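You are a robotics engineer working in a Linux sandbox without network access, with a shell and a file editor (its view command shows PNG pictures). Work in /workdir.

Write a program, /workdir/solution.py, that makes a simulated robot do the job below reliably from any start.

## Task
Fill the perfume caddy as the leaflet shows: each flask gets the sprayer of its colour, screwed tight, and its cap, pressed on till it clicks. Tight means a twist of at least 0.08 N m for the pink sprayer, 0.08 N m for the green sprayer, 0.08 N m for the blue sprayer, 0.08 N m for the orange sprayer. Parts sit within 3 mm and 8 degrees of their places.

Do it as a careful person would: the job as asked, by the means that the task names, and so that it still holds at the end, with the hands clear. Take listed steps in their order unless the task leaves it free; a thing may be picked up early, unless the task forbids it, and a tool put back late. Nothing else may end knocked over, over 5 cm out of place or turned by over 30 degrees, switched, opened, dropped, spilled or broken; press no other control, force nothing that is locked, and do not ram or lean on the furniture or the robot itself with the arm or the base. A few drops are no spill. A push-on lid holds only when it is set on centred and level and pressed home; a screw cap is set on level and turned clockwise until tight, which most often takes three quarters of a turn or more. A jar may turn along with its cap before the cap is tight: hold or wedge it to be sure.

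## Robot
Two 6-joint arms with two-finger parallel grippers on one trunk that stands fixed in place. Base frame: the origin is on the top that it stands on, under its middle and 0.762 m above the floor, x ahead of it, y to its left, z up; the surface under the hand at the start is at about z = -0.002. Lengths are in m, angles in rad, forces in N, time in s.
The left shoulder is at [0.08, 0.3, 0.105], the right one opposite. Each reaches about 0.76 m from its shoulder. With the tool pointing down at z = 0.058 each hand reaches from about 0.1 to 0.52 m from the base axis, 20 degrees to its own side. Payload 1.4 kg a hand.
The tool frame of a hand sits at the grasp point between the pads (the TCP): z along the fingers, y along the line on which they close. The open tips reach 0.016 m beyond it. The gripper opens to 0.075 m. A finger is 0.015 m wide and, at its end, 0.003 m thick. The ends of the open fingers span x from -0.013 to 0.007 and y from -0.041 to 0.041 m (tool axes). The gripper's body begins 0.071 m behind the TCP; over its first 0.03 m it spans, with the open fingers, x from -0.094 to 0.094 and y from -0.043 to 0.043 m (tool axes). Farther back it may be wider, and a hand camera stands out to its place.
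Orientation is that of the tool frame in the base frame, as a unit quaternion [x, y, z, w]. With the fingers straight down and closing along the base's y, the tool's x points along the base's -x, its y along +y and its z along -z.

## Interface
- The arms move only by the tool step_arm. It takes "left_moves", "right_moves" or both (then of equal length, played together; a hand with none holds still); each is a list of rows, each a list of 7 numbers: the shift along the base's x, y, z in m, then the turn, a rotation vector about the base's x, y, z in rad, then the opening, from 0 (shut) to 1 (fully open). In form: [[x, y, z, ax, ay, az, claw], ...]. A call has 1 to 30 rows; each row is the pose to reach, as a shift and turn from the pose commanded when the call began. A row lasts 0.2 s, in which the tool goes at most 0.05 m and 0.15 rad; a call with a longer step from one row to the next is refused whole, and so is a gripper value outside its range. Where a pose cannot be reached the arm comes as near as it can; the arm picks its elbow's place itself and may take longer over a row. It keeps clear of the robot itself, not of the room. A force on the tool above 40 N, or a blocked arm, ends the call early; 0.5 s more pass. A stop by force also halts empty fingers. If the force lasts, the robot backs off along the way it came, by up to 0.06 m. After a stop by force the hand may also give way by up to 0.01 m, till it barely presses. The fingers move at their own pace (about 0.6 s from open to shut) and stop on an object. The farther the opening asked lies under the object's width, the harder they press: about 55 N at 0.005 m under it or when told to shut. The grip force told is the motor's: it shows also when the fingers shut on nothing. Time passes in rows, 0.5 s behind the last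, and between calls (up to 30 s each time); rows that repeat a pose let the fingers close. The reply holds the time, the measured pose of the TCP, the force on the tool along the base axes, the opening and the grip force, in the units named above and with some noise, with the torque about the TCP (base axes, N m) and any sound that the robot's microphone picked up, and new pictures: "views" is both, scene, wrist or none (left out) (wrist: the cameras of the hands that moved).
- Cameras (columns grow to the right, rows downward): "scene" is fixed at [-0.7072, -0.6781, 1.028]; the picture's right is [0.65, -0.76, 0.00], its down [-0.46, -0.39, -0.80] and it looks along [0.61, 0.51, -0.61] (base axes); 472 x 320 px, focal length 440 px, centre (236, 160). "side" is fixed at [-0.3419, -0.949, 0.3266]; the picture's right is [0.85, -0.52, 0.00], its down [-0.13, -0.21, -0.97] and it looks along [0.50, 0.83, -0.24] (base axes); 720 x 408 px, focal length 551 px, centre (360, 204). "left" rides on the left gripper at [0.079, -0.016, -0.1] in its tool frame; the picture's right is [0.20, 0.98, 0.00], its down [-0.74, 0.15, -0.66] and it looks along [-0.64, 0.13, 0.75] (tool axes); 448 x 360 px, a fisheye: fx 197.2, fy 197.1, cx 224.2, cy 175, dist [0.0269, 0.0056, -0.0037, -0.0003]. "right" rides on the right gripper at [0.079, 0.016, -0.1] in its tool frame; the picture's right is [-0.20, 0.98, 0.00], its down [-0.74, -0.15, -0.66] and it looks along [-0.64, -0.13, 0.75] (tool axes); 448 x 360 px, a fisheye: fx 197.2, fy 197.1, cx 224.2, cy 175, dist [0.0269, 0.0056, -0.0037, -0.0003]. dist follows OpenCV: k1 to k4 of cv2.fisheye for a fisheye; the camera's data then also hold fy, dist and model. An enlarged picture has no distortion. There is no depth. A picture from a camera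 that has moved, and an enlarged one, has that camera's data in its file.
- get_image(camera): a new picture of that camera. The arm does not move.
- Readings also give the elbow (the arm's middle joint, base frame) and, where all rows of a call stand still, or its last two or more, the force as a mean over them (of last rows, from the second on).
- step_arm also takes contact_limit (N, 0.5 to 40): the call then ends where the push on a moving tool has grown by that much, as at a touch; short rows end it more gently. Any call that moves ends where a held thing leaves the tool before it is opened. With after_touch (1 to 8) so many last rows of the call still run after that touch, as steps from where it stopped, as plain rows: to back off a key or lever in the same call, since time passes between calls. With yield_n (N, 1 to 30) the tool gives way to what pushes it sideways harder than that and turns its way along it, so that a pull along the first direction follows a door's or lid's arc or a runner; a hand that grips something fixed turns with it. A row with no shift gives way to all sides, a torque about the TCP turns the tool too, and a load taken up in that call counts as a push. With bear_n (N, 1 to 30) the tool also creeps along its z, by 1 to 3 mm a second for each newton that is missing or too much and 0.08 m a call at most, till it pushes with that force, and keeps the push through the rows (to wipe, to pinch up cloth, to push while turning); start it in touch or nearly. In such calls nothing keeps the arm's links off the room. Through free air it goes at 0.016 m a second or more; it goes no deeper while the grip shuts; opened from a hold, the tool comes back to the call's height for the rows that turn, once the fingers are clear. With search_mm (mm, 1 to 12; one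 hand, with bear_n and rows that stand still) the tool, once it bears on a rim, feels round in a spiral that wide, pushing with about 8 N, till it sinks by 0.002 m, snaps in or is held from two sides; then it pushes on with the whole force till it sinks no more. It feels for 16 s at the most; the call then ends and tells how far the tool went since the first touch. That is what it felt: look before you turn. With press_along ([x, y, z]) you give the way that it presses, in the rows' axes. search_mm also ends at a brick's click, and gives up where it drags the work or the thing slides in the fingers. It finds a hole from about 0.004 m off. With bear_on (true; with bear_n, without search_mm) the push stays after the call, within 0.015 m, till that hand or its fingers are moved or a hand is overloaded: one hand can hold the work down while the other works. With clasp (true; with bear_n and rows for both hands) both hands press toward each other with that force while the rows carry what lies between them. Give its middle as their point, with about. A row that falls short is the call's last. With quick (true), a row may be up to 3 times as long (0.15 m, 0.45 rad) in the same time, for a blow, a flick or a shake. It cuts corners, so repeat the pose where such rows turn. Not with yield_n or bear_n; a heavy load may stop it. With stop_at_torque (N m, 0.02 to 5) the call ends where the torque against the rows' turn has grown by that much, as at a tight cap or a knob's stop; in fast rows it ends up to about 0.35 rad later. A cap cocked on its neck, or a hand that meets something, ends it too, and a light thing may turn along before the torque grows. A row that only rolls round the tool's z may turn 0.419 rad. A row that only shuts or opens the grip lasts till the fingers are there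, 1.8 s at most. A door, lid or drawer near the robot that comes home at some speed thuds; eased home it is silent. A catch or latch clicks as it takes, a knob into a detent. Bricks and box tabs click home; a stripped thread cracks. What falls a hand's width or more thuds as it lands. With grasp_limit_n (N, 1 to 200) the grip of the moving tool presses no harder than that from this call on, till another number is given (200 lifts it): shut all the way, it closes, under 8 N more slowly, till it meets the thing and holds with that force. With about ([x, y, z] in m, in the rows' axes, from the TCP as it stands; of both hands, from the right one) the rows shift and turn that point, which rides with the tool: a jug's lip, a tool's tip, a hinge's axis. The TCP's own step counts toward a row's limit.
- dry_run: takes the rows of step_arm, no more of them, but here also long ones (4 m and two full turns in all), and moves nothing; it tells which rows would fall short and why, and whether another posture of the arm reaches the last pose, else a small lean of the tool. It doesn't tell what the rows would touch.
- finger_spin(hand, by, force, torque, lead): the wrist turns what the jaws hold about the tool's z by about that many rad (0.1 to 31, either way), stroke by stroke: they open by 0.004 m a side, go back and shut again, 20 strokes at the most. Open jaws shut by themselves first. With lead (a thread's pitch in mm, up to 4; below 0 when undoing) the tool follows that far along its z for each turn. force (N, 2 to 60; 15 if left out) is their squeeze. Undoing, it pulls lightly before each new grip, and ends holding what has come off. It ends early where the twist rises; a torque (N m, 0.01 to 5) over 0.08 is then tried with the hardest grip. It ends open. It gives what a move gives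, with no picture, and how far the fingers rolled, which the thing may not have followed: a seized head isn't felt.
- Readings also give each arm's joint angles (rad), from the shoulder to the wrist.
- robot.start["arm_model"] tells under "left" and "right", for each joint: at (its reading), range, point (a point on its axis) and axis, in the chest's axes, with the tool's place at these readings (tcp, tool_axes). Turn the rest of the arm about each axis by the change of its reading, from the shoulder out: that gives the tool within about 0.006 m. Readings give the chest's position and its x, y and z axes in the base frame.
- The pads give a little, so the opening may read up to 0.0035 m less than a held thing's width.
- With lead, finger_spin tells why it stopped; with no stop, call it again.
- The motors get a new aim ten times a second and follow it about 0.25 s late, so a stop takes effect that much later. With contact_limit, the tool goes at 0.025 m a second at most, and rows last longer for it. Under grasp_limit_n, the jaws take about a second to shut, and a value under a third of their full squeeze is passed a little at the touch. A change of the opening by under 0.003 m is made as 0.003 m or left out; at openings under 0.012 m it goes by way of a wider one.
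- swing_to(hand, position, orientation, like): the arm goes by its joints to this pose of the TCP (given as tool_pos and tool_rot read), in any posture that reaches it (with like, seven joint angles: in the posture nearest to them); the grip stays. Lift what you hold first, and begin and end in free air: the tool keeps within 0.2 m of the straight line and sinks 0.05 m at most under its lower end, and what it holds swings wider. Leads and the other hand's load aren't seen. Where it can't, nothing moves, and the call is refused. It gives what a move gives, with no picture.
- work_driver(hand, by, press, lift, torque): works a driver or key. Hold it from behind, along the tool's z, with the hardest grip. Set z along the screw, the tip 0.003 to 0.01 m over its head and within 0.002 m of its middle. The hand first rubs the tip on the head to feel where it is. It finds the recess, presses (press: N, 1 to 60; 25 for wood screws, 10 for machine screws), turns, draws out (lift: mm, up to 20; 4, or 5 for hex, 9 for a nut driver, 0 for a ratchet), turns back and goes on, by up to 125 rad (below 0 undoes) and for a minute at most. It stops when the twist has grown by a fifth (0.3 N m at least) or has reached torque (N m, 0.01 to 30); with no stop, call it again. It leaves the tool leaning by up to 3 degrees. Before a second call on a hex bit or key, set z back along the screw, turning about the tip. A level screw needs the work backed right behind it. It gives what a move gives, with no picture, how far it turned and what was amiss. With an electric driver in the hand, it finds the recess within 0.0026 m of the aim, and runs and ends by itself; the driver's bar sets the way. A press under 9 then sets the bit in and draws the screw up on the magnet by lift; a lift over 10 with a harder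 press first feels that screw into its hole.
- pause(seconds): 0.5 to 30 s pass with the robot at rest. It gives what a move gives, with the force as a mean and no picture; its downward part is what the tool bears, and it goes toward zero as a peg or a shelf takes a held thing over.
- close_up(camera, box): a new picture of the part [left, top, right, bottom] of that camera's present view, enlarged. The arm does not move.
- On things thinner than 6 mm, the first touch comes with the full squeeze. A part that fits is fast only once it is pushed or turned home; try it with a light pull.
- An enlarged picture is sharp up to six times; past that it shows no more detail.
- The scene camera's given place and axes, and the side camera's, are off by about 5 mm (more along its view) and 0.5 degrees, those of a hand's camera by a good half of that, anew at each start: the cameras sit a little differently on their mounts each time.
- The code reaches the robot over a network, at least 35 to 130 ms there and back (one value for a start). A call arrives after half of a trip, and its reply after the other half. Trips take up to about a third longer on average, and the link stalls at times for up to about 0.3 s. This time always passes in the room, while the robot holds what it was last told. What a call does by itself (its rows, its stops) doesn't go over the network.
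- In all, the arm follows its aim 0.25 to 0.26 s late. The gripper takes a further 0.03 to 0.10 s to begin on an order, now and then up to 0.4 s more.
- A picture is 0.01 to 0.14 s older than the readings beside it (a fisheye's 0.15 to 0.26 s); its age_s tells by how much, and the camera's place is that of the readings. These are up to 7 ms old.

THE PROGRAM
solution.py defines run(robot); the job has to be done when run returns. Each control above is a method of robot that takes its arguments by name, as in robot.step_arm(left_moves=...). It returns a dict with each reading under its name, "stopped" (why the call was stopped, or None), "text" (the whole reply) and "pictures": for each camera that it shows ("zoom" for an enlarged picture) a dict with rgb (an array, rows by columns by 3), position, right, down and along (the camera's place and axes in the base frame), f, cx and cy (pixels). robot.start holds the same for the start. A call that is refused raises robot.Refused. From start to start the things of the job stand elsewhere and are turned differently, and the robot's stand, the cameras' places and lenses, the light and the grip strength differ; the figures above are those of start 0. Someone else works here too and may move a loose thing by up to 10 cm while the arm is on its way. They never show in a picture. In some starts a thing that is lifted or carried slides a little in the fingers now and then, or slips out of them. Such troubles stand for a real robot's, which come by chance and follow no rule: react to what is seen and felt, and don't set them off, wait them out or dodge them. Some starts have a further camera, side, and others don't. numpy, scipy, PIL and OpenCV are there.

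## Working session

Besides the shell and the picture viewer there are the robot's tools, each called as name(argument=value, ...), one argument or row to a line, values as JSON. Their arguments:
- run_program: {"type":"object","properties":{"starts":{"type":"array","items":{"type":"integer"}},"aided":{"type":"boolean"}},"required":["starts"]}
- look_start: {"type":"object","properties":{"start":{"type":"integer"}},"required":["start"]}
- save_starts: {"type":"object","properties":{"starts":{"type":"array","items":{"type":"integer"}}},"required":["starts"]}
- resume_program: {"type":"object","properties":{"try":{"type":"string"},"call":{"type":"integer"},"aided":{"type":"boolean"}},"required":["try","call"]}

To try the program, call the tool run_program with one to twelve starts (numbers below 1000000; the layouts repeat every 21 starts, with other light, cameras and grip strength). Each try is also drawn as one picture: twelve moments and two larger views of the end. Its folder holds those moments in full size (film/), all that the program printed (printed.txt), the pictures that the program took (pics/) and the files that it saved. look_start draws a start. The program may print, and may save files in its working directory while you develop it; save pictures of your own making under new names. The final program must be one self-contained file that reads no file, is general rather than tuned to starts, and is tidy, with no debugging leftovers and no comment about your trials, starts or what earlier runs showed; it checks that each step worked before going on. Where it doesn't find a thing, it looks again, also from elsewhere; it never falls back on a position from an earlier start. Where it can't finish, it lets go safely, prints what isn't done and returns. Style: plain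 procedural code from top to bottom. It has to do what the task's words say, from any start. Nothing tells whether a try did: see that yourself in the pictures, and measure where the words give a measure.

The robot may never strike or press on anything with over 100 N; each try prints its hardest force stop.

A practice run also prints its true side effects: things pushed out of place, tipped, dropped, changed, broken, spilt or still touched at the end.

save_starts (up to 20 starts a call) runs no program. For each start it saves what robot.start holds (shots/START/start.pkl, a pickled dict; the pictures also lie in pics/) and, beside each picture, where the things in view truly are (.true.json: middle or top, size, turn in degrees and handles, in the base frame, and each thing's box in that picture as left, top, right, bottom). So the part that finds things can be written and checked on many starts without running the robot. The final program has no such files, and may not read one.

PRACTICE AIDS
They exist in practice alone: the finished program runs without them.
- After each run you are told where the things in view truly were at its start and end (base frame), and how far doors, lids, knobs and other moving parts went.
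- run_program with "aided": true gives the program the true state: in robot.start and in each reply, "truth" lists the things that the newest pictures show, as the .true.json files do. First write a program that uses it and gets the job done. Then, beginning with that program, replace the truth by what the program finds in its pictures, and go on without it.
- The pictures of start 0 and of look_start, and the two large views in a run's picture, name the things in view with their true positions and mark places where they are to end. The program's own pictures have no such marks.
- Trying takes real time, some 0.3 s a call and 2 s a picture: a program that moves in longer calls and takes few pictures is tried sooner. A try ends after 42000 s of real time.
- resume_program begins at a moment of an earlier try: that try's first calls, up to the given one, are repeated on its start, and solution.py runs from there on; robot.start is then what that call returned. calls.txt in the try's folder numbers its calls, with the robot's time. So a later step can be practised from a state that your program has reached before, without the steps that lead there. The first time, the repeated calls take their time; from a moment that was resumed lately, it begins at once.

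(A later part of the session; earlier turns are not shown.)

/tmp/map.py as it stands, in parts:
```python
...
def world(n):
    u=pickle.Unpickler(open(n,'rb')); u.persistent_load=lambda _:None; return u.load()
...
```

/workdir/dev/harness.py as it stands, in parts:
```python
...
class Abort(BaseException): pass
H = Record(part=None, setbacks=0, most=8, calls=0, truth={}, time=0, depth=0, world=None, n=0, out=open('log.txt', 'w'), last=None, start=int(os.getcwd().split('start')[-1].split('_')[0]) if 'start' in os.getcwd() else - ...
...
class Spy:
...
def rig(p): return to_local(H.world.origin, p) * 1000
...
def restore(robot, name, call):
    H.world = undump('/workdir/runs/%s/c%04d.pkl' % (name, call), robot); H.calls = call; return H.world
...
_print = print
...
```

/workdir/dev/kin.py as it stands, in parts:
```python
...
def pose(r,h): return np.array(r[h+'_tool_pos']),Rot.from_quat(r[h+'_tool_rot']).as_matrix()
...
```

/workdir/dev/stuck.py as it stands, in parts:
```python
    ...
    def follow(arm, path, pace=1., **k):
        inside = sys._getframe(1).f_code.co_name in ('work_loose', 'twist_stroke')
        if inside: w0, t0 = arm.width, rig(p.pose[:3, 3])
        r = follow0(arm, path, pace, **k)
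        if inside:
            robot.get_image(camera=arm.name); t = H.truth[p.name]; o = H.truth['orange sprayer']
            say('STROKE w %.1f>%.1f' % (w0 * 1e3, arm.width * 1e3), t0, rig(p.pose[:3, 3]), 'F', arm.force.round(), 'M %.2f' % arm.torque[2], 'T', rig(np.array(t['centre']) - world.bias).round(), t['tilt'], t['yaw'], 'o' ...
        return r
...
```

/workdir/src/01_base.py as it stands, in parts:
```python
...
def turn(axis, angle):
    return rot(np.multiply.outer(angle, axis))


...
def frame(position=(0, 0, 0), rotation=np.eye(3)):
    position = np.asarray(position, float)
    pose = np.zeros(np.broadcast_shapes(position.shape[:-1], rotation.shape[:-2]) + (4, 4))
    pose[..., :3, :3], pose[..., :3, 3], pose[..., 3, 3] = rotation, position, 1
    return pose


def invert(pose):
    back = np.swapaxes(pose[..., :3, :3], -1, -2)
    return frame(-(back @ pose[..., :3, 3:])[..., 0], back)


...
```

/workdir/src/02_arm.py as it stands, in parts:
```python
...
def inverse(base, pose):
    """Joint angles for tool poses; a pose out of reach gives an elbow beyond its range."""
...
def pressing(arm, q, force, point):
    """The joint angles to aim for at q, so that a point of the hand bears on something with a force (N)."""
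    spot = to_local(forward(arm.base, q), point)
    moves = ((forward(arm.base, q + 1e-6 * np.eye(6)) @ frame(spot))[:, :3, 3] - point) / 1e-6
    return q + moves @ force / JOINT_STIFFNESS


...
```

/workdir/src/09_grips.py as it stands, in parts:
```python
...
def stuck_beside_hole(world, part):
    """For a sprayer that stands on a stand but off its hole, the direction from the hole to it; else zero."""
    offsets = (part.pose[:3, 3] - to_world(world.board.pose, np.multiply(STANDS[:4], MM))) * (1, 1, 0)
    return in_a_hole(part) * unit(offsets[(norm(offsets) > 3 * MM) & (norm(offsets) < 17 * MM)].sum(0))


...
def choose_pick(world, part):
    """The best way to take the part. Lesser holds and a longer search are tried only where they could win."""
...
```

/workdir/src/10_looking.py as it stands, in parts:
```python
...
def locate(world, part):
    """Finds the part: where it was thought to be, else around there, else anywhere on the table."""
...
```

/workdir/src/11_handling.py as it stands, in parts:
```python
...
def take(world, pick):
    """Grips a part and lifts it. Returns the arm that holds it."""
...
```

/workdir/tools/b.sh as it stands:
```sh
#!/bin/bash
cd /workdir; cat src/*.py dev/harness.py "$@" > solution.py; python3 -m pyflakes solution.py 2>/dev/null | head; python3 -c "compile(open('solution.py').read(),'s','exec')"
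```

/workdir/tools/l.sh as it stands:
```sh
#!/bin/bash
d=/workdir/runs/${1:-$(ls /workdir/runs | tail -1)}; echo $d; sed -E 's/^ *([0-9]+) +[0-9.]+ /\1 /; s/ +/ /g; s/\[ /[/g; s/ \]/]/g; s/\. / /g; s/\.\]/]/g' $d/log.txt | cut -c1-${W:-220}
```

```bash
cd /workdir; ls runs | tail -40
```

```text
026_start6
027_start6
028_start19
028_start6
029_start19
030_start19
031_start1
031_start10
031_start3
031_start5
031_start7
031_start8
032_start0
032_start18
032_start19
032_start3
032_start6
032_start8
033_start32
033_start33
033_start34
033_start35
033_start37
033_start506
034_start20
034_start43
034_start44
034_start46
034_start51
034_start57
036_start45
036_start48
036_start50
036_start52
036_start60
036_start61
037_start27
037_start48
037_start69
037_start90
```

```bash
cd /workdir && ls runs/037_start48 runs/037_start69 | head -60; sed -n 45,95p src/04_shapes.py; W=170 tools/l.sh 037_start69 | grep -E 'LOOSE|STROKE|pick|SETBACK|ABORT|inspect' | head -70
```

```text
runs/037_start48:
c0134.pkl
c0250.pkl
c0460.pkl
c0609.pkl
calls.txt
film
film.png
log.txt
pics
printed.txt
solution.py
v0144_insp_blue_sprayer.jpg
v0149_hover_blue_sprayer.jpg
v0274_insp_blue_sprayer.jpg
v0280_hover_blue_sprayer.jpg
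v0484_insp_blue_sprayer.jpg
v0517_insp_blue_sprayer.jpg
v0570_insp_blue_sprayer.jpg
v0599_insp_blue_sprayer.jpg
v0604_hover_blue_sprayer.jpg

runs/037_start69:
c0134.pkl
c0292.pkl
c0404.pkl
c0451.pkl
calls.txt
film
film.png
log.txt
pics
printed.txt
solution.py
v0144_insp_blue_sprayer.jpg
v0152_hover_blue_sprayer.jpg
v0321_insp_blue_sprayer.jpg
v0327_hover_blue_sprayer.jpg
v0437_insp_blue_sprayer.jpg
v0444_hover_blue_sprayer.jpg

def make_body(name, solids, pose=np.eye(4), **more):
    counts = [len(piece.samples) for piece in solids]
    corners = np.vstack([piece.corners for piece in solids])
    return Record(name=name, solids=solids, pose=pose, corners=corners, radius=norm(corners).max(),
                  samples=np.vstack([piece.samples for piece in solids]),
                  opaque=np.repeat([piece.opaque for piece in solids], counts),
                  paints=np.repeat([PAINTS.index(piece.paint) for piece in solids], counts), **more)


def placed(body, pose):
    return Record(**{**vars(body), "pose": pose})


def edge_clouds(bodies):
    return [to_world(body.pose, np.vstack([piece.corners, piece.samples[:, 0]]))
            for body in bodies for piece in body.solids]


def flask_solids(colour):
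    label = box((14.1, 14.2), (-11, 11), (-0.55, 13.45))
    return [solid(box((-14, 14), (-14, 14), (-34, 24.5)), opaque=False, spacing=0),
            solid(lathe((7.3, 24.5), (7.3, 34)), opaque=False, spacing=0),
            solid(box((-11.6, 11.6), (-11.6, 11.6), (-26.5, 17.7)), colour),
            *[solid(label @ turn(Z, k * np.pi / 2), "white") for k in range(4)]]


def sprayer_solids(colour):
    return [solid(lathe((10.9, -8), (10.9, 8)), colour),
            solid(lathe((6.5, 8), (6.5, 21), (5.5, 22), sides=16), "steel"),
            solid(lathe((1.6, -54), (1.6, -8), sides=14), "white")]


def cap_solids(colour):
    return [solid(lathe((12.55, -13.6), (12.55, 12.6), (11.3, 14)), colour),
            *[marking(lathe(rim), facing=-1) for rim in ((8.1, -13.6), (6.6, -12.3))]]


def funnel_solids(_):
    return [solid(lathe((16, -18), (16, -8.6), (3, 5.3), sides=36), "steel"),
            solid(lathe((3.05, 5.3), (3.05, 18), sides=14))]


def dropper_solids(_):
    return [solid(lathe((8.5, -5.3), (8.5, 5.6)), "gold"),
            solid(lathe((5.7, 5.6), (6.6, 10), (6.6, 22), (5.8, 25), (4.2, 26.7), (1, 27.5), sides=16), "black"),
            solid(lathe((3.6, -26.5), (3.6, -5.3), sides=14))]


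def make_part(kind, colour=None):
    solids = dict(flask=flask_solids, sprayer=sprayer_solids, cap=cap_solids, funnel=funnel_solids,
144 inspect blue sprayer True 0.55 [-109.8 112.6 31.3] tilt 1.1 head 90 mid [-109.6 112.4 15.3] TRUE@144 [-109.4 113.6 14.5] tilt 0 yaw 175.0
144 pick left worth -6 w22 h0 tilt 31 slope -1 pitch -30 way [1.1 0.1 72.8]
157 LOOSE tool axes [-8.5 -0.8 -5.1 -0.9 10 -0.2 5.1 0.3 -8.6] part in tool [1.2 -0 11.8]
165 STROKE w 20.7>20.4 [-110.9 114 31.2] [-110.7 117.1 34.5] F [4 -3 -2] M 0.14 T [-110 115 14] 1 -175.0 o [-85 78] 
173 STROKE w 20.4>20.0 [-110.1 112.7 30.1] [-111.8 116.9 33.6] F [-10 4 -5] M 0.08 T [-110 115 14] 0 151.0 o [-86 78] 
181 STROKE w 20.7>20.0 [-108.9 114.1 29.2] [-110.4 118.1 33.9] F [3 -1 -2] M -0.21 T [-111 116 14] 1 178.0 o [-86 78] 
189 STROKE w 20.4>20.0 [-108.2 114.2 31.5] [-110.9 117.3 35.9] F [-10 5 -5] M 0.10 T [-111 116 14] 1 152.0 o [-87 78] 
197 STROKE w 21.1>20.0 [-108.2 114.9 29.4] [-109.7 119.3 33.7] F [6 -5 0] M -0.21 T [-111 116 14] 1 178.0 o [-87 79] 
205 STROKE w 20.4>20.0 [-108.7 115.5 30.6] [-110.9 117.7 35.3] F [-9 5 -4] M 0.12 T [-112 117 14] 1 152.0 o [-88 79] 
213 STROKE w 21.1>20.0 [-107.7 115.8 30.9] [-109.6 120.6 35.2] F [4 -2 -1] M -0.16 T [-112 117 14] 1 179.0 o [-88 79] 
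221 STROKE w 20.4>20.0 [-108.8 115.4 28.8] [-111.2 118.5 33.9] F [-10 4 -6] M 0.07 T [-112 117 14] 1 151.0 o [-88 79] 
229 STROKE w 20.4>20.0 [-107.6 115.7 29.6] [-109.6 120.8 34] F [3 -1 -0] M -0.20 T [-113 117 14] 1 179.0 o [-89 79] 
237 STROKE w 20.4>20.0 [-109.1 117 28.6] [-111.3 119.3 33.6] F [-7 3 -4] M 0.15 T [-113 118 14] 1 152.0 o [-89 79] 
245 STROKE w 20.4>20.0 [-108.1 117 31.1] [-110 121.7 35.1] F [3 -1 -1] M -0.16 T [-114 118 14] 1 179.0 o [-90 79] 
253 STROKE w 20.0>20.0 [-107 117.5 30.8] [-110.7 119.4 35] F [-4 2 -4] M 0.01 T [-114 118 14] 1 151.0 o [-90 79] 
261 STROKE w 20.7>20.0 [-107.2 117.1 29.8] [-109.3 122.5 34.7] F [4 -2 -1] M -0.12 T [-115 118 14] 2 180.0 o [-91 79] 
266 STROKE w 20.0>20.0 [-107.5 118.5 30.9] [-110.6 119.7 35.8] F [-3 -0 -2] M 0.10 T [-116 119 14] 1 151.0 o [-92 80] 
274 STROKE w 20.4>20.0 [-108.4 116.9 29.3] [-109.2 123.9 33.5] F [6 -4 0] M -0.21 T [-116 120 14] 1 178.0 o [-92 80] 
282 STROKE w 20.4>20.0 [-108.8 119.9 29.9] [-111.1 120.1 33.9] F [-9 5 -4] M 0.01 T [-117 120 14] 0 149.0 o [-93 80] 
290 STROKE w 20.0>0.0 [-106.9 117.7 31.3] [-91.3 142.9 57.7] F [-0 0 0] M 0.01 T [-118 121 14] 3 156.0 o [-94 81] stopped in row 9 (left hand): the held thing left the to
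292 SETBACK in work_loose : the blue sprayer is stuck
321 inspect blue sprayer True 0.53 [-118.4 120.4 30.9] tilt 4.5 head 91 mid [-118.5 119.1 14.9] TRUE@321 [-118.3 120.7 14.5] tilt 3 yaw 156.0
321 pick right worth -11 w22 h1 tilt 26 slope 2 pitch 30 way [1 1.9 67.3]
333 LOOSE tool axes [4 8 4.4 8.9 -4.6 0.3 2.3 3.7 -9] part in tool [0.7 0 11.3]
341 STROKE w 21.1>20.4 [-119 119.6 32.3] [-117.7 122.7 32.5] F [1 4 -3] M 0.22 T [-119 121 14] 4 156.0 o [-95 81] 
349 STROKE w 20.4>20.7 [-118.6 120.6 30.3] [-117.9 124 39.9] F [-11 -10 -4] M -0.04 T [-119 121 14] 4 136.0 o [-95 81] 
357 STROKE w 21.8>20.0 [-119.9 120.3 29.2] [-120.1 122.8 34.6] F [-1 6 -0] M 0.00 T [-120 121 14] 10 153.0 o [-96 81] 
365 STROKE w 20.0>20.7 [-119.3 122.2 28.6] [-117.4 125 32.9] F [-1 -0 -5] M -0.16 T [-117 122 14] 9 138.0 o [-93 82] 
373 STROKE w 20.7>20.0 [-118.8 121.1 29.2] [-117.8 126.7 32.3] F [0 6 -3] M 0.03 T [-118 125 14] 8 153.0 o [-94 84] 
380 STROKE w 20.0>20.0 [-119.7 123 30.4] [-120 124.7 30.6] F [-10 -9 -8] M -0.44 T [-117 126 14] 13 145.0 o [-94 85] 
388 STROKE w 20.0>19.6 [-120.5 122.1 29.3] [-118.2 124.4 30.9] F [1 7 0] M 0.34 T [-116 126 14] 16 156.0 o [-93 85] 
396 STROKE w 20.0>19.6 [-119 122.5 29.5] [-119.4 125.7 31.4] F [-5 -2 -4] M -0.17 T [-116 127 14] 14 145.0 o [-93 86] 
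402 STROKE w 0.0>0.0 [-122 122.1 30.3] [-113.4 145.2 56.7] F [3 4 1] M -0.03 T [-112 131 12] 24 113.0 o [-90 86] 
404 SETBACK in work_loose : the blue sprayer is stuck
437 inspect blue sprayer True 0.46 [-112.4 134.1 29.6] tilt 21.6 head 75 mid [-114 128.4 14.7] TRUE@437 [-113.2 128.6 14.5] tilt 21 yaw 114.0
437 pick right worth -17 w22 h4 tilt 51 slope 1 pitch -73 way [-0.3 -1.4 67.2]
451 SETBACK in take : the blue sprayer didn't come up with the hand
```

View /workdir/runs/037_start69/v0144_insp_blue_sprayer.jpg

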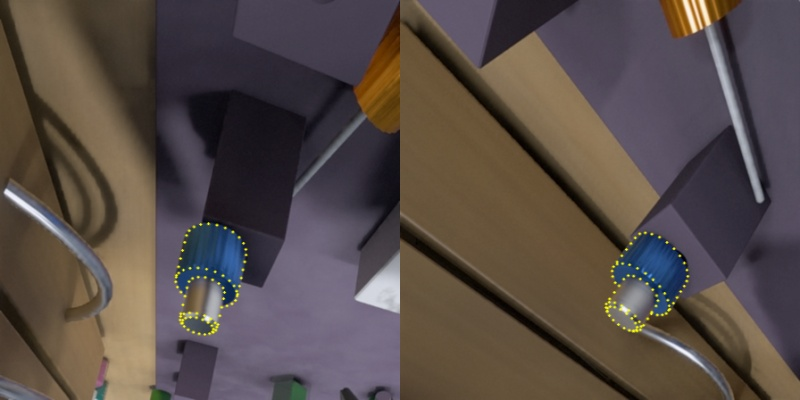

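```bash
cd /workdir && for s in 27 90 48; do W=150 tools/l.sh 037_start$s | grep -E 'LOOSE|STROKE|pick|SETBACK|ABORT|runs' | awk '/SETBACK|ABORT/{print; exit} {print}' | cut -c1-150; done
```

```text
/workdir/runs/037_start27
145 pick left worth -6 w22 h1 tilt 31 slope -1 pitch -30 way [1.1 0.1 74.7]
159 LOOSE tool axes [-8.5 -0.9 -5.1 -1 10 -0.2 5.1 0.4 -8.6] part in tool [1.3 0 11.5]
167 STROKE w 20.8>20.5 [-108.9 113.6 31.1] [-110.9 116.9 34.3] F [3 -1 1] M 0.02 T [-109 116 14] 1 -144.0 o [-85 78] 
175 STROKE w 20.3>20.3 [-109.8 112.4 29.6] [-111.1 116.5 34] F [-6 2 -3] M 0.07 T [-110 116 14] 0 -175.0 o [-86 78] 
183 STROKE w 20.8>20.8 [-107.7 113.3 31.1] [-110.1 117.8 36.2] F [-0 -1 -2] M 0.09 T [-111 117 14] 1 -144.0 o [-87 78] 
188 STROKE w 20.3>20.3 [-109 114.2 30.9] [-109.6 116.8 36.4] F [-8 6 -3] M 0.08 T [-111 117 14] 1 -175.0 o [-87 78] 
196 STROKE w 21.3>20.0 [-107 114.8 30.2] [-108.8 119.7 34.2] F [3 -3 -3] M 0.16 T [-112 117 14] 0 -144.0 o [-88 79] 
204 STROKE w 20.0>20.3 [-109.5 115.2 29] [-109.9 117.1 34] F [-9 6 -4] M 0.10 T [-112 118 14] 0 -174.0 o [-88 79] 
212 STROKE w 20.8>20.3 [-109.1 114.8 28.5] [-109.9 119.9 33.1] F [4 -2 -1] M 0.01 T [-112 118 14] 0 -144.0 o [-88 79] 
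220 STROKE w 20.0>20.3 [-107.9 116.1 31.7] [-109.3 118 36.2] F [-8 7 -2] M 0.00 T [-112 118 15] 0 -174.0 o [-89 79] 
228 STROKE w 20.3>20.0 [-107.4 115.5 31.8] [-108.4 120.9 36.2] F [8 -6 -0] M 0.17 T [-114 119 14] 0 -144.0 o [-90 79] 
236 STROKE w 20.3>20.3 [-109 117.3 28.4] [-110.3 119.2 33.4] F [-9 5 -5] M 0.09 T [-114 119 14] 0 -174.0 o [-90 79] 
244 STROKE w 20.0>20.0 [-107.7 116.2 30] [-109.3 121.9 34.4] F [4 -2 -1] M 0.20 T [-115 120 14] 0 -144.0 o [-91 79] 
252 STROKE w 20.0>20.0 [-108.4 118.7 28.4] [-109.6 119.3 33.9] F [-4 2 -4] M 0.20 T [-115 120 14] 0 -174.0 o [-91 79] 
260 STROKE w 0.0>0.0 [-93.8 116.1 36.3] [-96.6 145.3 55.4] F [7 -5 2] M -0.06 T [-116 120 14] 4 176.0 o [-92 80] 
262 SETBACK in work_loose : the blue sprayer is stuck
/workdir/runs/037_start90
144 pick right worth -6 w22 h1 tilt 30 slope 1 pitch -30 way [0.9 -0.2 74.2]
156 LOOSE tool axes [8.5 -1.8 -5 -2 -9.8 0.1 -4.9 0.9 -8.6] part in tool [1.4 -0 10.6]
164 STROKE w 20.3>20.7 [-111.2 113.2 30.9] [-108.9 116.9 34] F [-5 0 -6] M 0.05 T [-109 115 15] 0 -161.0 o [-84 78] 
172 STROKE w 20.9>20.1 [-109.4 113.9 29.6] [-107.7 117.9 32.1] F [3 2 0] M 0.09 T [-108 116 14] 0 -178.0 o [-84 78] 
177 STROKE w 20.3>20.7 [-109.4 114.5 31.9] [-108.6 117.9 34.6] F [-9 -3 -2] M 0.01 T [-108 116 14] 0 -161.0 o [-84 78] 
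185 STROKE w 20.9>20.1 [-110.2 114.8 29.7] [-107.4 119.2 32.3] F [4 2 -2] M 0.16 T [-108 117 14] 0 -178.0 o [-84 78] 
193 STROKE w 20.3>20.7 [-111.5 115.3 30.3] [-107.9 119.1 33.5] F [-8 -2 -2] M 0.05 T [-107 117 14] 0 -161.0 o [-83 79] 
201 STROKE w 20.9>20.1 [-109.1 116.2 29.6] [-107.3 120 32.1] F [6 2 -1] M 0.18 T [-107 118 14] 0 -178.0 o [-83 79] 
206 STROKE w 20.3>20.9 [-109.9 116.4 31.4] [-107.3 119.9 35.3] F [-8 -1 -3] M 0.04 T [-107 118 14] 0 -161.0 o [-83 79] 
214 STROKE w 20.9>19.9 [-110.5 116.5 30.3] [-107.4 120.9 32.1] F [4 2 0] M 0.19 T [-107 118 14] 0 -178.0 o [-84 79] 
222 STROKE w 20.3>20.9 [-108.1 116.6 29.8] [-105.9 120.5 33] F [-1 1 -7] M 0.02 T [-106 119 14] 0 -161.0 o [-83 79] 
230 STROKE w 20.9>19.9 [-109.1 117.5 29.8] [-106.7 121.5 31.7] F [4 2 -2] M 0.16 T [-106 119 14] 0 -178.0 o [-83 80] 
235 STROKE w 20.3>20.9 [-108.8 118.5 31.8] [-106.7 121.5 35.2] F [-8 -2 -4] M 0.01 T [-106 119 14] 0 -161.0 o [-83 80] 
243 STROKE w 20.9>19.9 [-108.5 118.5 31] [-106.5 122 32.9] F [3 2 -0] M 0.11 T [-106 120 14] 0 -178.0 o [-83 80] 
248 STROKE w 20.3>20.9 [-108.9 119.1 30.7] [-106.4 121.9 33.8] F [-5 -0 -7] M 0.04 T [-106 119 14] 0 -161.0 o [-83 80] 
256 STROKE w 20.9>20.1 [-108.3 118.6 29.9] [-105.9 122.5 32] F [4 3 -2] M 0.15 T [-106 120 14] 1 -178.0 o [-83 80] 
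264 STROKE w 20.3>20.7 [-109.1 118.3 30] [-105.7 122.6 32.7] F [-1 2 -3] M -0.02 T [-105 120 14] 0 -161.0 o [-82 80] 
272 STROKE w 20.9>19.9 [-108.6 119.3 29.8] [-106.1 123 31.9] F [-0 -0 -2] M 0.14 T [-105 121 14] 1 -178.0 o [-82 80] 
280 STROKE w 20.3>20.9 [-109.4 119.4 30.2] [-106.1 122.6 33.4] F [-7 -2 -2] M 0.03 T [-105 120 14] 0 -161.0 o [-82 80] 
288 STROKE w 20.9>19.9 [-108 119.6 30] [-105.4 123.3 31.6] F [-2 -1 -3] M 0.18 T [-105 121 14] 0 -178.0 o [-82 81] 
296 STROKE w 20.1>20.9 [-109.5 118.9 29.7] [-105.7 122.6 33.3] F [0 1 0] M 0.01 T [-105 121 14] 0 -162.0 o [-82 80] 
304 STROKE w 20.9>19.9 [-108.2 119.8 29.4] [-105.9 124 31.8] F [1 -0 -2] M 0.17 T [-104 121 14] 0 -178.0 o [-81 81] 
312 STROKE w 20.1>20.9 [-109 120 30.2] [-105.4 122.7 33.6] F [-6 -0 -6] M 0.01 T [-104 121 15] 0 -162.0 o [-81 80] 
320 STROKE w 20.9>20.1 [-109.5 119.3 29.4] [-105.6 123.8 32.1] F [5 2 -2] M 0.12 T [-103 121 15] 0 -178.0 o [-81 80] 
326 STROKE w 20.5>20.9 [-109.3 119.9 30.8] [-105.8 122.4 34.8] F [-5 -0 -7] M -0.01 T [-103 121 15] 0 -162.0 o [-80 80] 
332 STROKE w 0.0>0.0 [-115.4 115.8 31.4] [-110.7 146.1 51.7] F [5 1 2] M 0.07 T [-98 126 15] 19 -174.0 o [-76 79] 
334 SETBACK in work_loose : the blue sprayer is stuck
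/workdir/runs/037_start48
144 pick right worth -6 w22 h0 tilt 32 slope 1 pitch -32 way [1 -0.2 72.5]
155 LOOSE tool axes [8.4 -1.5 -5.2 -1.7 -9.9 0.1 -5.2 0.8 -8.5] part in tool [1.2 0 11.1]
163 STROKE w 20.6>20.8 [-109.3 113.6 31.2] [-108 116.9 33.1] F [-10 -2 0] M 0.02 T [-108 114 14] 0 -159.0 o [-84 78] 
171 STROKE w 20.8>19.9 [-109.9 114.2 29.6] [-109 118.2 31.5] F [2 0 0] M 0.20 T [-107 115 14] 0 -177.0 o [-83 78] 
179 STROKE w 20.3>20.8 [-110.7 114.8 30.4] [-108.3 118.3 32.8] F [-12 -3 -5] M 0.02 T [-107 115 14] 0 -159.0 o [-83 79] 
187 STROKE w 20.8>19.9 [-109.4 116.1 30.1] [-107.7 119.7 31.5] F [1 0 -2] M 0.13 T [-107 116 14] 0 -176.0 o [-83 79] 
192 STROKE w 20.3>20.8 [-109.4 116.3 30.6] [-107.8 119.5 33.5] F [-8 -2 -1] M 0.17 T [-107 116 14] 0 -160.0 o [-83 79] 
200 STROKE w 20.8>19.9 [-110 116.3 30] [-107.6 120.6 31] F [-2 -0 -0] M 0.22 T [-107 117 14] 0 -177.0 o [-83 79] 
208 STROKE w 20.3>20.8 [-110.5 117.4 30.4] [-107.8 120.5 33.2] F [-11 -4 -5] M 0.05 T [-106 117 14] 0 -159.0 o [-83 79] 
216 STROKE w 20.8>19.9 [-111 117.1 29.8] [-107.9 121.6 31.7] F [5 2 0] M 0.18 T [-106 118 14] 1 -177.0 o [-83 80] 
224 STROKE w 20.3>20.8 [-110.4 117.6 29.9] [-107.2 120.8 32.6] F [-8 -2 -6] M 0.06 T [-106 118 14] 0 -160.0 o [-82 80] 
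232 STROKE w 20.7>19.9 [-110.6 117.5 29] [-107.4 122.2 31.2] F [-0 -0 -2] M 0.15 T [-106 118 14] 0 -177.0 o [-82 80] 
240 STROKE w 20.3>20.8 [-109.3 118 29.9] [-106.9 121.6 32.5] F [-8 -1 -4] M 0.06 T [-106 118 14] 0 -160.0 o [-82 80] 
248 STROKE w 20.8>19.9 [-110.8 119 30] [-108.5 123.8 32.7] F [4 1 -2] M 0.19 T [-105 119 14] 0 -176.0 o [-81 80] the arm leant on something
250 SETBACK in work_loose : the blue sprayer is stuck
```

```bash
cd /workdir && ls dev; cat dev/e9.py; sed -n 150,160p runs/037_start69/calls.txt | cut -c1-200
```

```text
ba_off.py
ba_off2.py
cal1.py
cal2.py
cal3.py
cal4.py
cam.py
colstats.py
drop.py
dry1.py
dry2.py
dry3.py
e10.py
e11.py
e5.py
e6.py
e7.py
e8.py
e9.py
exp1.py
exp2.py
exp3.py
exp4.py
find1.py
fit3.py
fit_off.py
fit_off2.py
fitparts.py
hard.py
harness.py
kin.py
lamp.py
lib.py
main1.py
plan1.py
plan2.py
plan3.py
plan4.py
plan5.py
plan6.py
pv.py
rigdims.py
stuck.py
survey_collect.py
survey_collect2.py
tomo.py
tr.py
def run(robot):
    robot=Spy(robot); w=restore(robot,'019_start6',601); p=w.parts[6]
    def tr(tag):
        robot.get_image(camera=arm.name); _print(tag,rig(tool(arm)[:3,3]).round(),'F',arm.force.round(),'M',round(arm.torque[2]*100),'w %.0f'%(arm.width*1e3),true(p.name)[9:],true('orange sprayer')[9:30])
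    def withdraw_(a): raise Abort()
    global withdraw,SQUEEZE
    withdraw=withdraw_; SQUEEZE=200; HOLDS['sprayer']=[(-2,0,2,21.8,0)]
    locate(w,p)
    try: take(w,p)
    except Abort: pass
    arm=[a for a in w.arms if a.held][0]; tr(arm.name); grip=arm.grip; base=p.pose; arm.held=None
    hole=to_world(w.board.pose,np.r_[-112,105,0]*MM); d=-unit((hole-base[:3,3])*(1,1,0)); a0=0
    #A=np.arange(-.8,.81,.1); _print(clearance(w,arm,inverse(arm.base,base@frame(rotation=turn(Z,A))@invert(grip)),hand_balls(arm,.03),others_than(w,p))*1e3)
    for k in range(24):
        a1=-.08+.4*(-1)**k; here=shifted(base,d*min(k*.5,6)*MM)
        qs=inverse(arm.base,here@frame(rotation=turn(Z,np.linspace(a0,a1,8)))@invert(grip)); a0=a1
        s=follow(arm,[pressing(arm,q,3*d+4*Z,here[:3,3]) for q in qs],.7)
        if k%2==1: tr(k)
        if (tool(arm)@grip)[2,3]>base[2,3]+.009: tr('free'); return
        set_opening(arm,.032); straight(arm,forward(arm.base,qs[-1])); home_in(arm,forward(arm.base,qs[-1])); send(arm,[arm.command]*2,0)
    set_opening(arm,.032); tr('end')
150 171.6 s step_arm
151 171.6 s get_image
152 171.7 s close_up
153 173.8 s step_arm
154 175.2 s step_arm
155 176.0 s step_arm
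156 176.8 s step_arm
157 178.6 s step_arm
158 179.5 s step_arm
159 181.7 s step_arm
160 182.5 s step_arm
```

```bash
cd /workdir && cat > dev/e12.py <<'EOF'


MODES = {69: 'twist', 27: 'side', 90: 'updown', 48: 'hold'}
def run(robot):
    global work_loose
    robot = Spy(robot); w = restore(robot, '037_start%d' % H.start, 134); p = w.parts[6]; mode = MODES[H.start]
    def work_loose(world, arm, goal):
        start, out = p.pose, stuck_beside_hole(world, p); hand = invert(start) @ goal; side = np.cross(Z, out)
        def tr(tag):
            robot.get_image(camera=arm.name); t = H.truth[p.name]; o = H.truth['orange sprayer']; T = rig(np.array(t['centre']) - world.bias); O = rig(np.array(o['centre']) - world.bias)
            _print(tag, rig(p.pose[:3, 3]).round(), 'F', arm.force.round(), 'w %.0f' % (arm.width * 1e3), 'T', T.round(), t['tilt'], t['yaw'], 'rel', (T - O)[:2])
        tr(mode + ' ' + arm.name)
        for bout in range(8):
            qs = []
            for k in range(6):
                s = (-1) ** k
                q = inverse(arm.base, start @ frame(rotation=turn(Z, .15 * s * (mode == 'twist'))) @ hand)
                f = 4 * out + 5 * s * side * (mode == 'side') + 7 * s * Z * (mode == 'updown')
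                r = follow(arm, [pressing(arm, q, f, start[:3, 3])], .7)
                if r: tr(r); raise Abort()
            tr(bout)
        raise Abort()
    locate(w, p)
    try: take(w, choose_pick(w, p))
    except Abort: pass
EOF
tools/b.sh dev/e12.py
```

```text
(no output)
```

resume_program(
  try="037_start69",
  call=134,
  aided=true,
)

```text
start 69: the program ran to its end; ended at 229 s after 79 calls; force stops 0; side effects: sc pump blue is still touched; scent leaflet is still touched; picture: runs/038_start69/film.png
truly, at the start (base frame, m): pink scent flask middle [0.377, 0.31, 0.03], turned 24.0 degrees; green scent flask middle [0.32, 0.169, 0.03], turned -123.0 degrees; blue scent flask middle [0.43, -0.375, 0.03], turned -144.0 degrees; orange scent flask middle [0.239, -0.379, 0.03], turned 5.0 degrees; little funnel middle [0.445, -0.308, 0.014], turned 111.0 degrees; dropper middle [0.238, -0.316, 0.023], turned -179.0 degrees; pink sprayer middle [0.317, 0.314, 0.007], turned -81.0 degrees; pink flask cap middle [0.284, 0.24, 0.01], turned 36.0 degrees; green sprayer middle [0.231, 0.165, 0.007], turned 24.0 degrees; green flask cap middle [0.441, 0.307, 0.01], turned 177.0 degrees; blue sprayer middle [0.42, -0.04, 0.039], turned 175.0 degrees; blue flask cap middle [0.288, -0.36, 0.01], turned -171.0 degrees; orange sprayer middle [0.385, -0.066, 0.007], turned -17.0 degrees; orange flask cap middle [0.337, -0.402, 0.01], turned 142.0 degrees; nail polish cap middle [0.513, 0.253, 0.035], turned -93.0 degrees; nail polish bottle middle [0.513, 0.253, 0.013], turned -93.0 degrees
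truly, at the end (base frame, m): pink scent flask middle [0.379, 0.31, 0.03], turned 23.0 degrees; green scent flask middle [0.322, 0.169, 0.03], turned -123.0 degrees; blue scent flask middle [0.431, -0.375, 0.03], turned -144.0 degrees; orange scent flask middle [0.24, -0.379, 0.03], turned 5.0 degrees; little funnel middle [0.447, -0.308, 0.014], turned 111.0 degrees; dropper middle [0.239, -0.316, 0.023], turned -179.0 degrees; pink sprayer middle [0.319, 0.314, 0.007], turned -81.0 degrees; pink flask cap middle [0.286, 0.24, 0.01], turned 36.0 degrees; green sprayer middle [0.233, 0.166, 0.007], turned 24.0 degrees; green flask cap middle [0.443, 0.307, 0.01], turned 177.0 degrees; blue sprayer middle [0.447, -0.047, 0.044], turned 142.0 degrees; blue flask cap middle [0.289, -0.36, 0.01], turned -171.0 degrees; orange sprayer middle [0.386, -0.065, 0.007], turned -17.0 degrees; orange flask cap middle [0.339, -0.401, 0.01], turned 142.0 degrees; purple work board middle [0.329, -0.058, 0.018], turned -90.0 degrees; upper vanity chest drawer middle [0.573, 0.028, 0.096], slid to 0.0 (shut 0.0, open 0.15)
truly, parts that move: upper vanity chest drawer slides from 0 (shut) to 150 (open) mm: 0 at the start, 0 to 0 on the way, 0 at the end
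twist right [-110.  113.   31.] F [-1.  1.  0.] w 22 T [-109.  114.   14.] 1 175.0 rel [-25.5  35.4]
0 [-111.  121.   34.] F [3. 4. 0.] w 21 T [-108.  118.   14.] 1 144.0 rel [-24.5  38.4]
1 [-109.  133.   36.] F [4. 4. 0.] w 20 T [-108.  133.   17.] 6 143.0 rel [-23.2  53.3]
2 [-107.  139.   39.] F [ 4.  1. -0.] w 20 T [-102.  140.   20.] 7 142.0 rel [-17.1  61.2]
3 [-106.  139.   39.] F [5. 2. 1.] w 20 T [-102.  140.   20.] 7 142.0 rel [-17.1  61.2]
4 [-105.  139.   38.] F [8. 3. 1.] w 20 T [-101.  140.   18.] 7 142.0 rel [-16.1  61.2]
5 [-105.  139.   38.] F [5. 2. 0.] w 20 T [-101.  140.   18.] 7 142.0 rel [-16.1  61.2]
6 [-104.  139.   38.] F [6. 2. 2.] w 20 T [-100.  140.   20.] 7 142.0 rel [-15.1  61.2]
7 [-106.  139.   38.] F [-2. -1. -1.] w 20 T [-102.  140.   20.] 6 142.0 rel [-17.1  61.2]
```

```bash
cd /workdir
cat > dev/e12.py <<'EOF'


MODES = {69: 2, 27: -4, 90: 2.5, 48: 3}
def run(robot):
    global work_loose
    robot = Spy(robot); w = restore(robot, '037_start%d' % H.start, 134); p = w.parts[6]; force = MODES[H.start]
    def work_loose(world, arm, goal):
        start, out = p.pose, stuck_beside_hole(world, p); hand = invert(start) @ goal; side = np.cross(Z, out)
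        def tr(tag):
            robot.get_image(camera=arm.name); t = H.truth[p.name]; o = H.truth['orange sprayer']; T = rig(np.array(t['centre']) - world.bias); O = rig(np.array(o['centre']) - world.bias)
            _print(tag, rig(p.pose[:3, 3]).round(), 'w %.0f' % (arm.width * 1e3), 'T', T.round(), t['tilt'], t['yaw'], 'rel', (T - O)[:2])
        tr('%s %s' % (force, arm.name)); d = []
        for k in range(48):
            q = inverse(arm.base, start @ frame(rotation=turn(Z, .15 * (-1) ** k)) @ hand)
            r = follow(arm, [pressing(arm, q, force * out, start[:3, 3])], .7)
            d.append(round((p.pose[:3, 3] - start[:3, 3]) @ out * 1e3))
            if k % 6 == 5 or r or abs(d[-1]) > 13: tr('%d %s' % (k, r or ''))
            if r or abs(d[-1]) > 13: break
        _print(d)
        raise Abort()
    locate(w, p)
    try: take(w, choose_pick(w, p))
    except Abort: pass
EOF
tools/b.sh dev/e12.py
```

```text
(no output)
```

resume_program(
  try="037_start90",
  call=134,
  aided=true,
)

```text
start 90: the program ran to its end; ended at 191 s after 48 calls; force stops 0; side effects: sc pump blue is still touched; picture: runs/039_start90/film.png
truly, at the start (base frame, m): pink scent flask middle [0.377, 0.31, 0.033], turned 24.0 degrees; green scent flask middle [0.32, 0.169, 0.033], turned -123.0 degrees; blue scent flask middle [0.43, -0.375, 0.033], turned -144.0 degrees; orange scent flask middle [0.239, -0.379, 0.033], turned 5.0 degrees; little funnel middle [0.445, -0.308, 0.017], turned 111.0 degrees; dropper middle [0.238, -0.316, 0.025], turned -179.0 degrees; pink sprayer middle [0.317, 0.314, 0.009], turned -81.0 degrees; pink flask cap middle [0.284, 0.24, 0.012], turned 36.0 degrees; green sprayer middle [0.231, 0.165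, 0.009], turned 24.0 degrees; green flask cap middle [0.441, 0.307, 0.012], turned 177.0 degrees; blue sprayer middle [0.42, -0.04, 0.042], turned 175.0 degrees; blue flask cap middle [0.288, -0.36, 0.012], turned -171.0 degrees; orange sprayer middle [0.385, -0.066, 0.009], turned -17.0 degrees; orange flask cap middle [0.337, -0.402, 0.012], turned 142.0 degrees; nail polish cap middle [0.513, 0.253, 0.038], turned -93.0 degrees; nail polish bottle middle [0.513, 0.253, 0.016], turned -93.0 degrees
truly, at the end (base frame, m): pink scent flask middle [0.378, 0.313, 0.033], turned 24.0 degrees; green scent flask middle [0.322, 0.172, 0.033], turned -123.0 degrees; blue scent flask middle [0.432, -0.372, 0.033], turned -144.0 degrees; orange scent flask middle [0.241, -0.377, 0.033], turned 5.0 degrees; little funnel middle [0.447, -0.305, 0.017], turned 111.0 degrees; dropper middle [0.24, -0.314, 0.025], turned -179.0 degrees; pink sprayer middle [0.318, 0.316, 0.009], turned -81.0 degrees; pink flask cap middle [0.285, 0.243, 0.012], turned 37.0 degrees; green sprayer middle [0.233, 0.168, 0.009], turned 24.0 degrees; green flask cap middle [0.442, 0.31, 0.012], turned 177.0 degrees; blue sprayer middle [0.438, -0.04, 0.041], turned 164.0 degrees; blue flask cap middle [0.29, -0.357, 0.012], turned -170.0 degrees; orange sprayer middle [0.386, -0.063, 0.009], turned -17.0 degrees; orange flask cap middle [0.339, -0.399, 0.012], turned 142.0 degrees; purple work board middle [0.329, -0.056, 0.021], turned -89.0 degrees; hand cream tube middle [0.573, -0.054, 0.023], turned 1.0 degrees
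truly, parts that move: upper vanity chest drawer slides from 0 (shut) to 150 (open) mm: 0 at the start, 0 to 0 on the way, 0 at the end
2.5 left [-110.  113.   31.] w 21 T [-109.  114.   14.] 2 173.0 rel [-24.5  35.4]
5  [-114.  118.   33.] w 21 T [-110.  118.   14.] 1 164.0 rel [-24.4  38.4]
11  [-111.  120.   34.] w 21 T [-110.  121.   14.] 0 164.0 rel [-23.4  41.4]
17  [-105.  130.   37.] w 20 T [-109.  132.   14.] 3 164.0 rel [-22.2  52.3]
[2, 2, 3, 3, 3, 4, 4, 5, 5, 6, 7, 7, 9, 9, 11, 9, 12, 18]
```

resume_program(
  try="037_start27",
  call=134,
  aided=true,
)

```text
start 27: the program ran to its end; ended at 167 s after 30 calls; force stops 0; side effects: none; picture: runs/040_start27/film.png
truly, at the start (base frame, m): pink scent flask middle [0.377, 0.31, 0.032], turned 24.0 degrees; green scent flask middle [0.32, 0.169, 0.032], turned -123.0 degrees; blue scent flask middle [0.43, -0.375, 0.032], turned -144.0 degrees; orange scent flask middle [0.239, -0.379, 0.032], turned 5.0 degrees; little funnel middle [0.445, -0.308, 0.016], turned 111.0 degrees; dropper middle [0.238, -0.316, 0.025], turned -179.0 degrees; pink sprayer middle [0.317, 0.314, 0.009], turned -81.0 degrees; pink flask cap middle [0.284, 0.24, 0.012], turned 36.0 degrees; green sprayer middle [0.231, 0.165, 0.009], turned 24.0 degrees; green flask cap middle [0.441, 0.307, 0.012], turned 177.0 degrees; blue sprayer middle [0.42, -0.04, 0.041], turned 175.0 degrees; blue flask cap middle [0.288, -0.36, 0.012], turned -171.0 degrees; orange sprayer middle [0.385, -0.066, 0.009], turned -17.0 degrees; orange flask cap middle [0.337, -0.402, 0.012], turned 142.0 degrees; nail polish cap middle [0.513, 0.253, 0.037], turned -93.0 degrees; nail polish bottle middle [0.513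, 0.253, 0.015], turned -93.0 degrees
truly, at the end (base frame, m): pink scent flask middle [0.377, 0.31, 0.032], turned 24.0 degrees; green scent flask middle [0.32, 0.17, 0.032], turned -123.0 degrees; blue scent flask middle [0.43, -0.374, 0.032], turned -144.0 degrees; orange scent flask middle [0.239, -0.379, 0.032], turned 5.0 degrees; little funnel middle [0.446, -0.307, 0.016], turned 111.0 degrees; dropper middle [0.238, -0.316, 0.025], turned -179.0 degrees; pink sprayer middle [0.316, 0.314, 0.009], turned -81.0 degrees; pink flask cap middle [0.284, 0.24, 0.012], turned 37.0 degrees; green sprayer middle [0.231, 0.166, 0.009], turned 24.0 degrees; green flask cap middle [0.441, 0.308, 0.012], turned 177.0 degrees; blue sprayer middle [0.421, -0.04, 0.041], turned 156.0 degrees; blue flask cap middle [0.288, -0.36, 0.012], turned -170.0 degrees; orange sprayer middle [0.385, -0.065, 0.009], turned -17.0 degrees; orange flask cap middle [0.337, -0.401, 0.012], turned 142.0 degrees; purple work board middle [0.327, -0.058, 0.02], turned -89.0 degrees; hand cream tube cap middle [0.573, 0.0, 0.028], turned 1.0 degrees
truly, parts that move: upper vanity chest drawer slides from 0 (shut) to 150 (open) mm: 0 at the start, 0 to 0 on the way, 0 at the end
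-4 left [-110.  113.   31.] w 21 T [-109.  114.   14.] 1 171.0 rel [-24.5  35.4]
2 stopped in row 3 (left hand): the held thing left the tool; the commanded pose is now the measured one [-127.   98.   25.] w 0 T [-109.  115.   14.] 2 156.0 rel [-24.5  36.4]
[-4, -4, -19]
```

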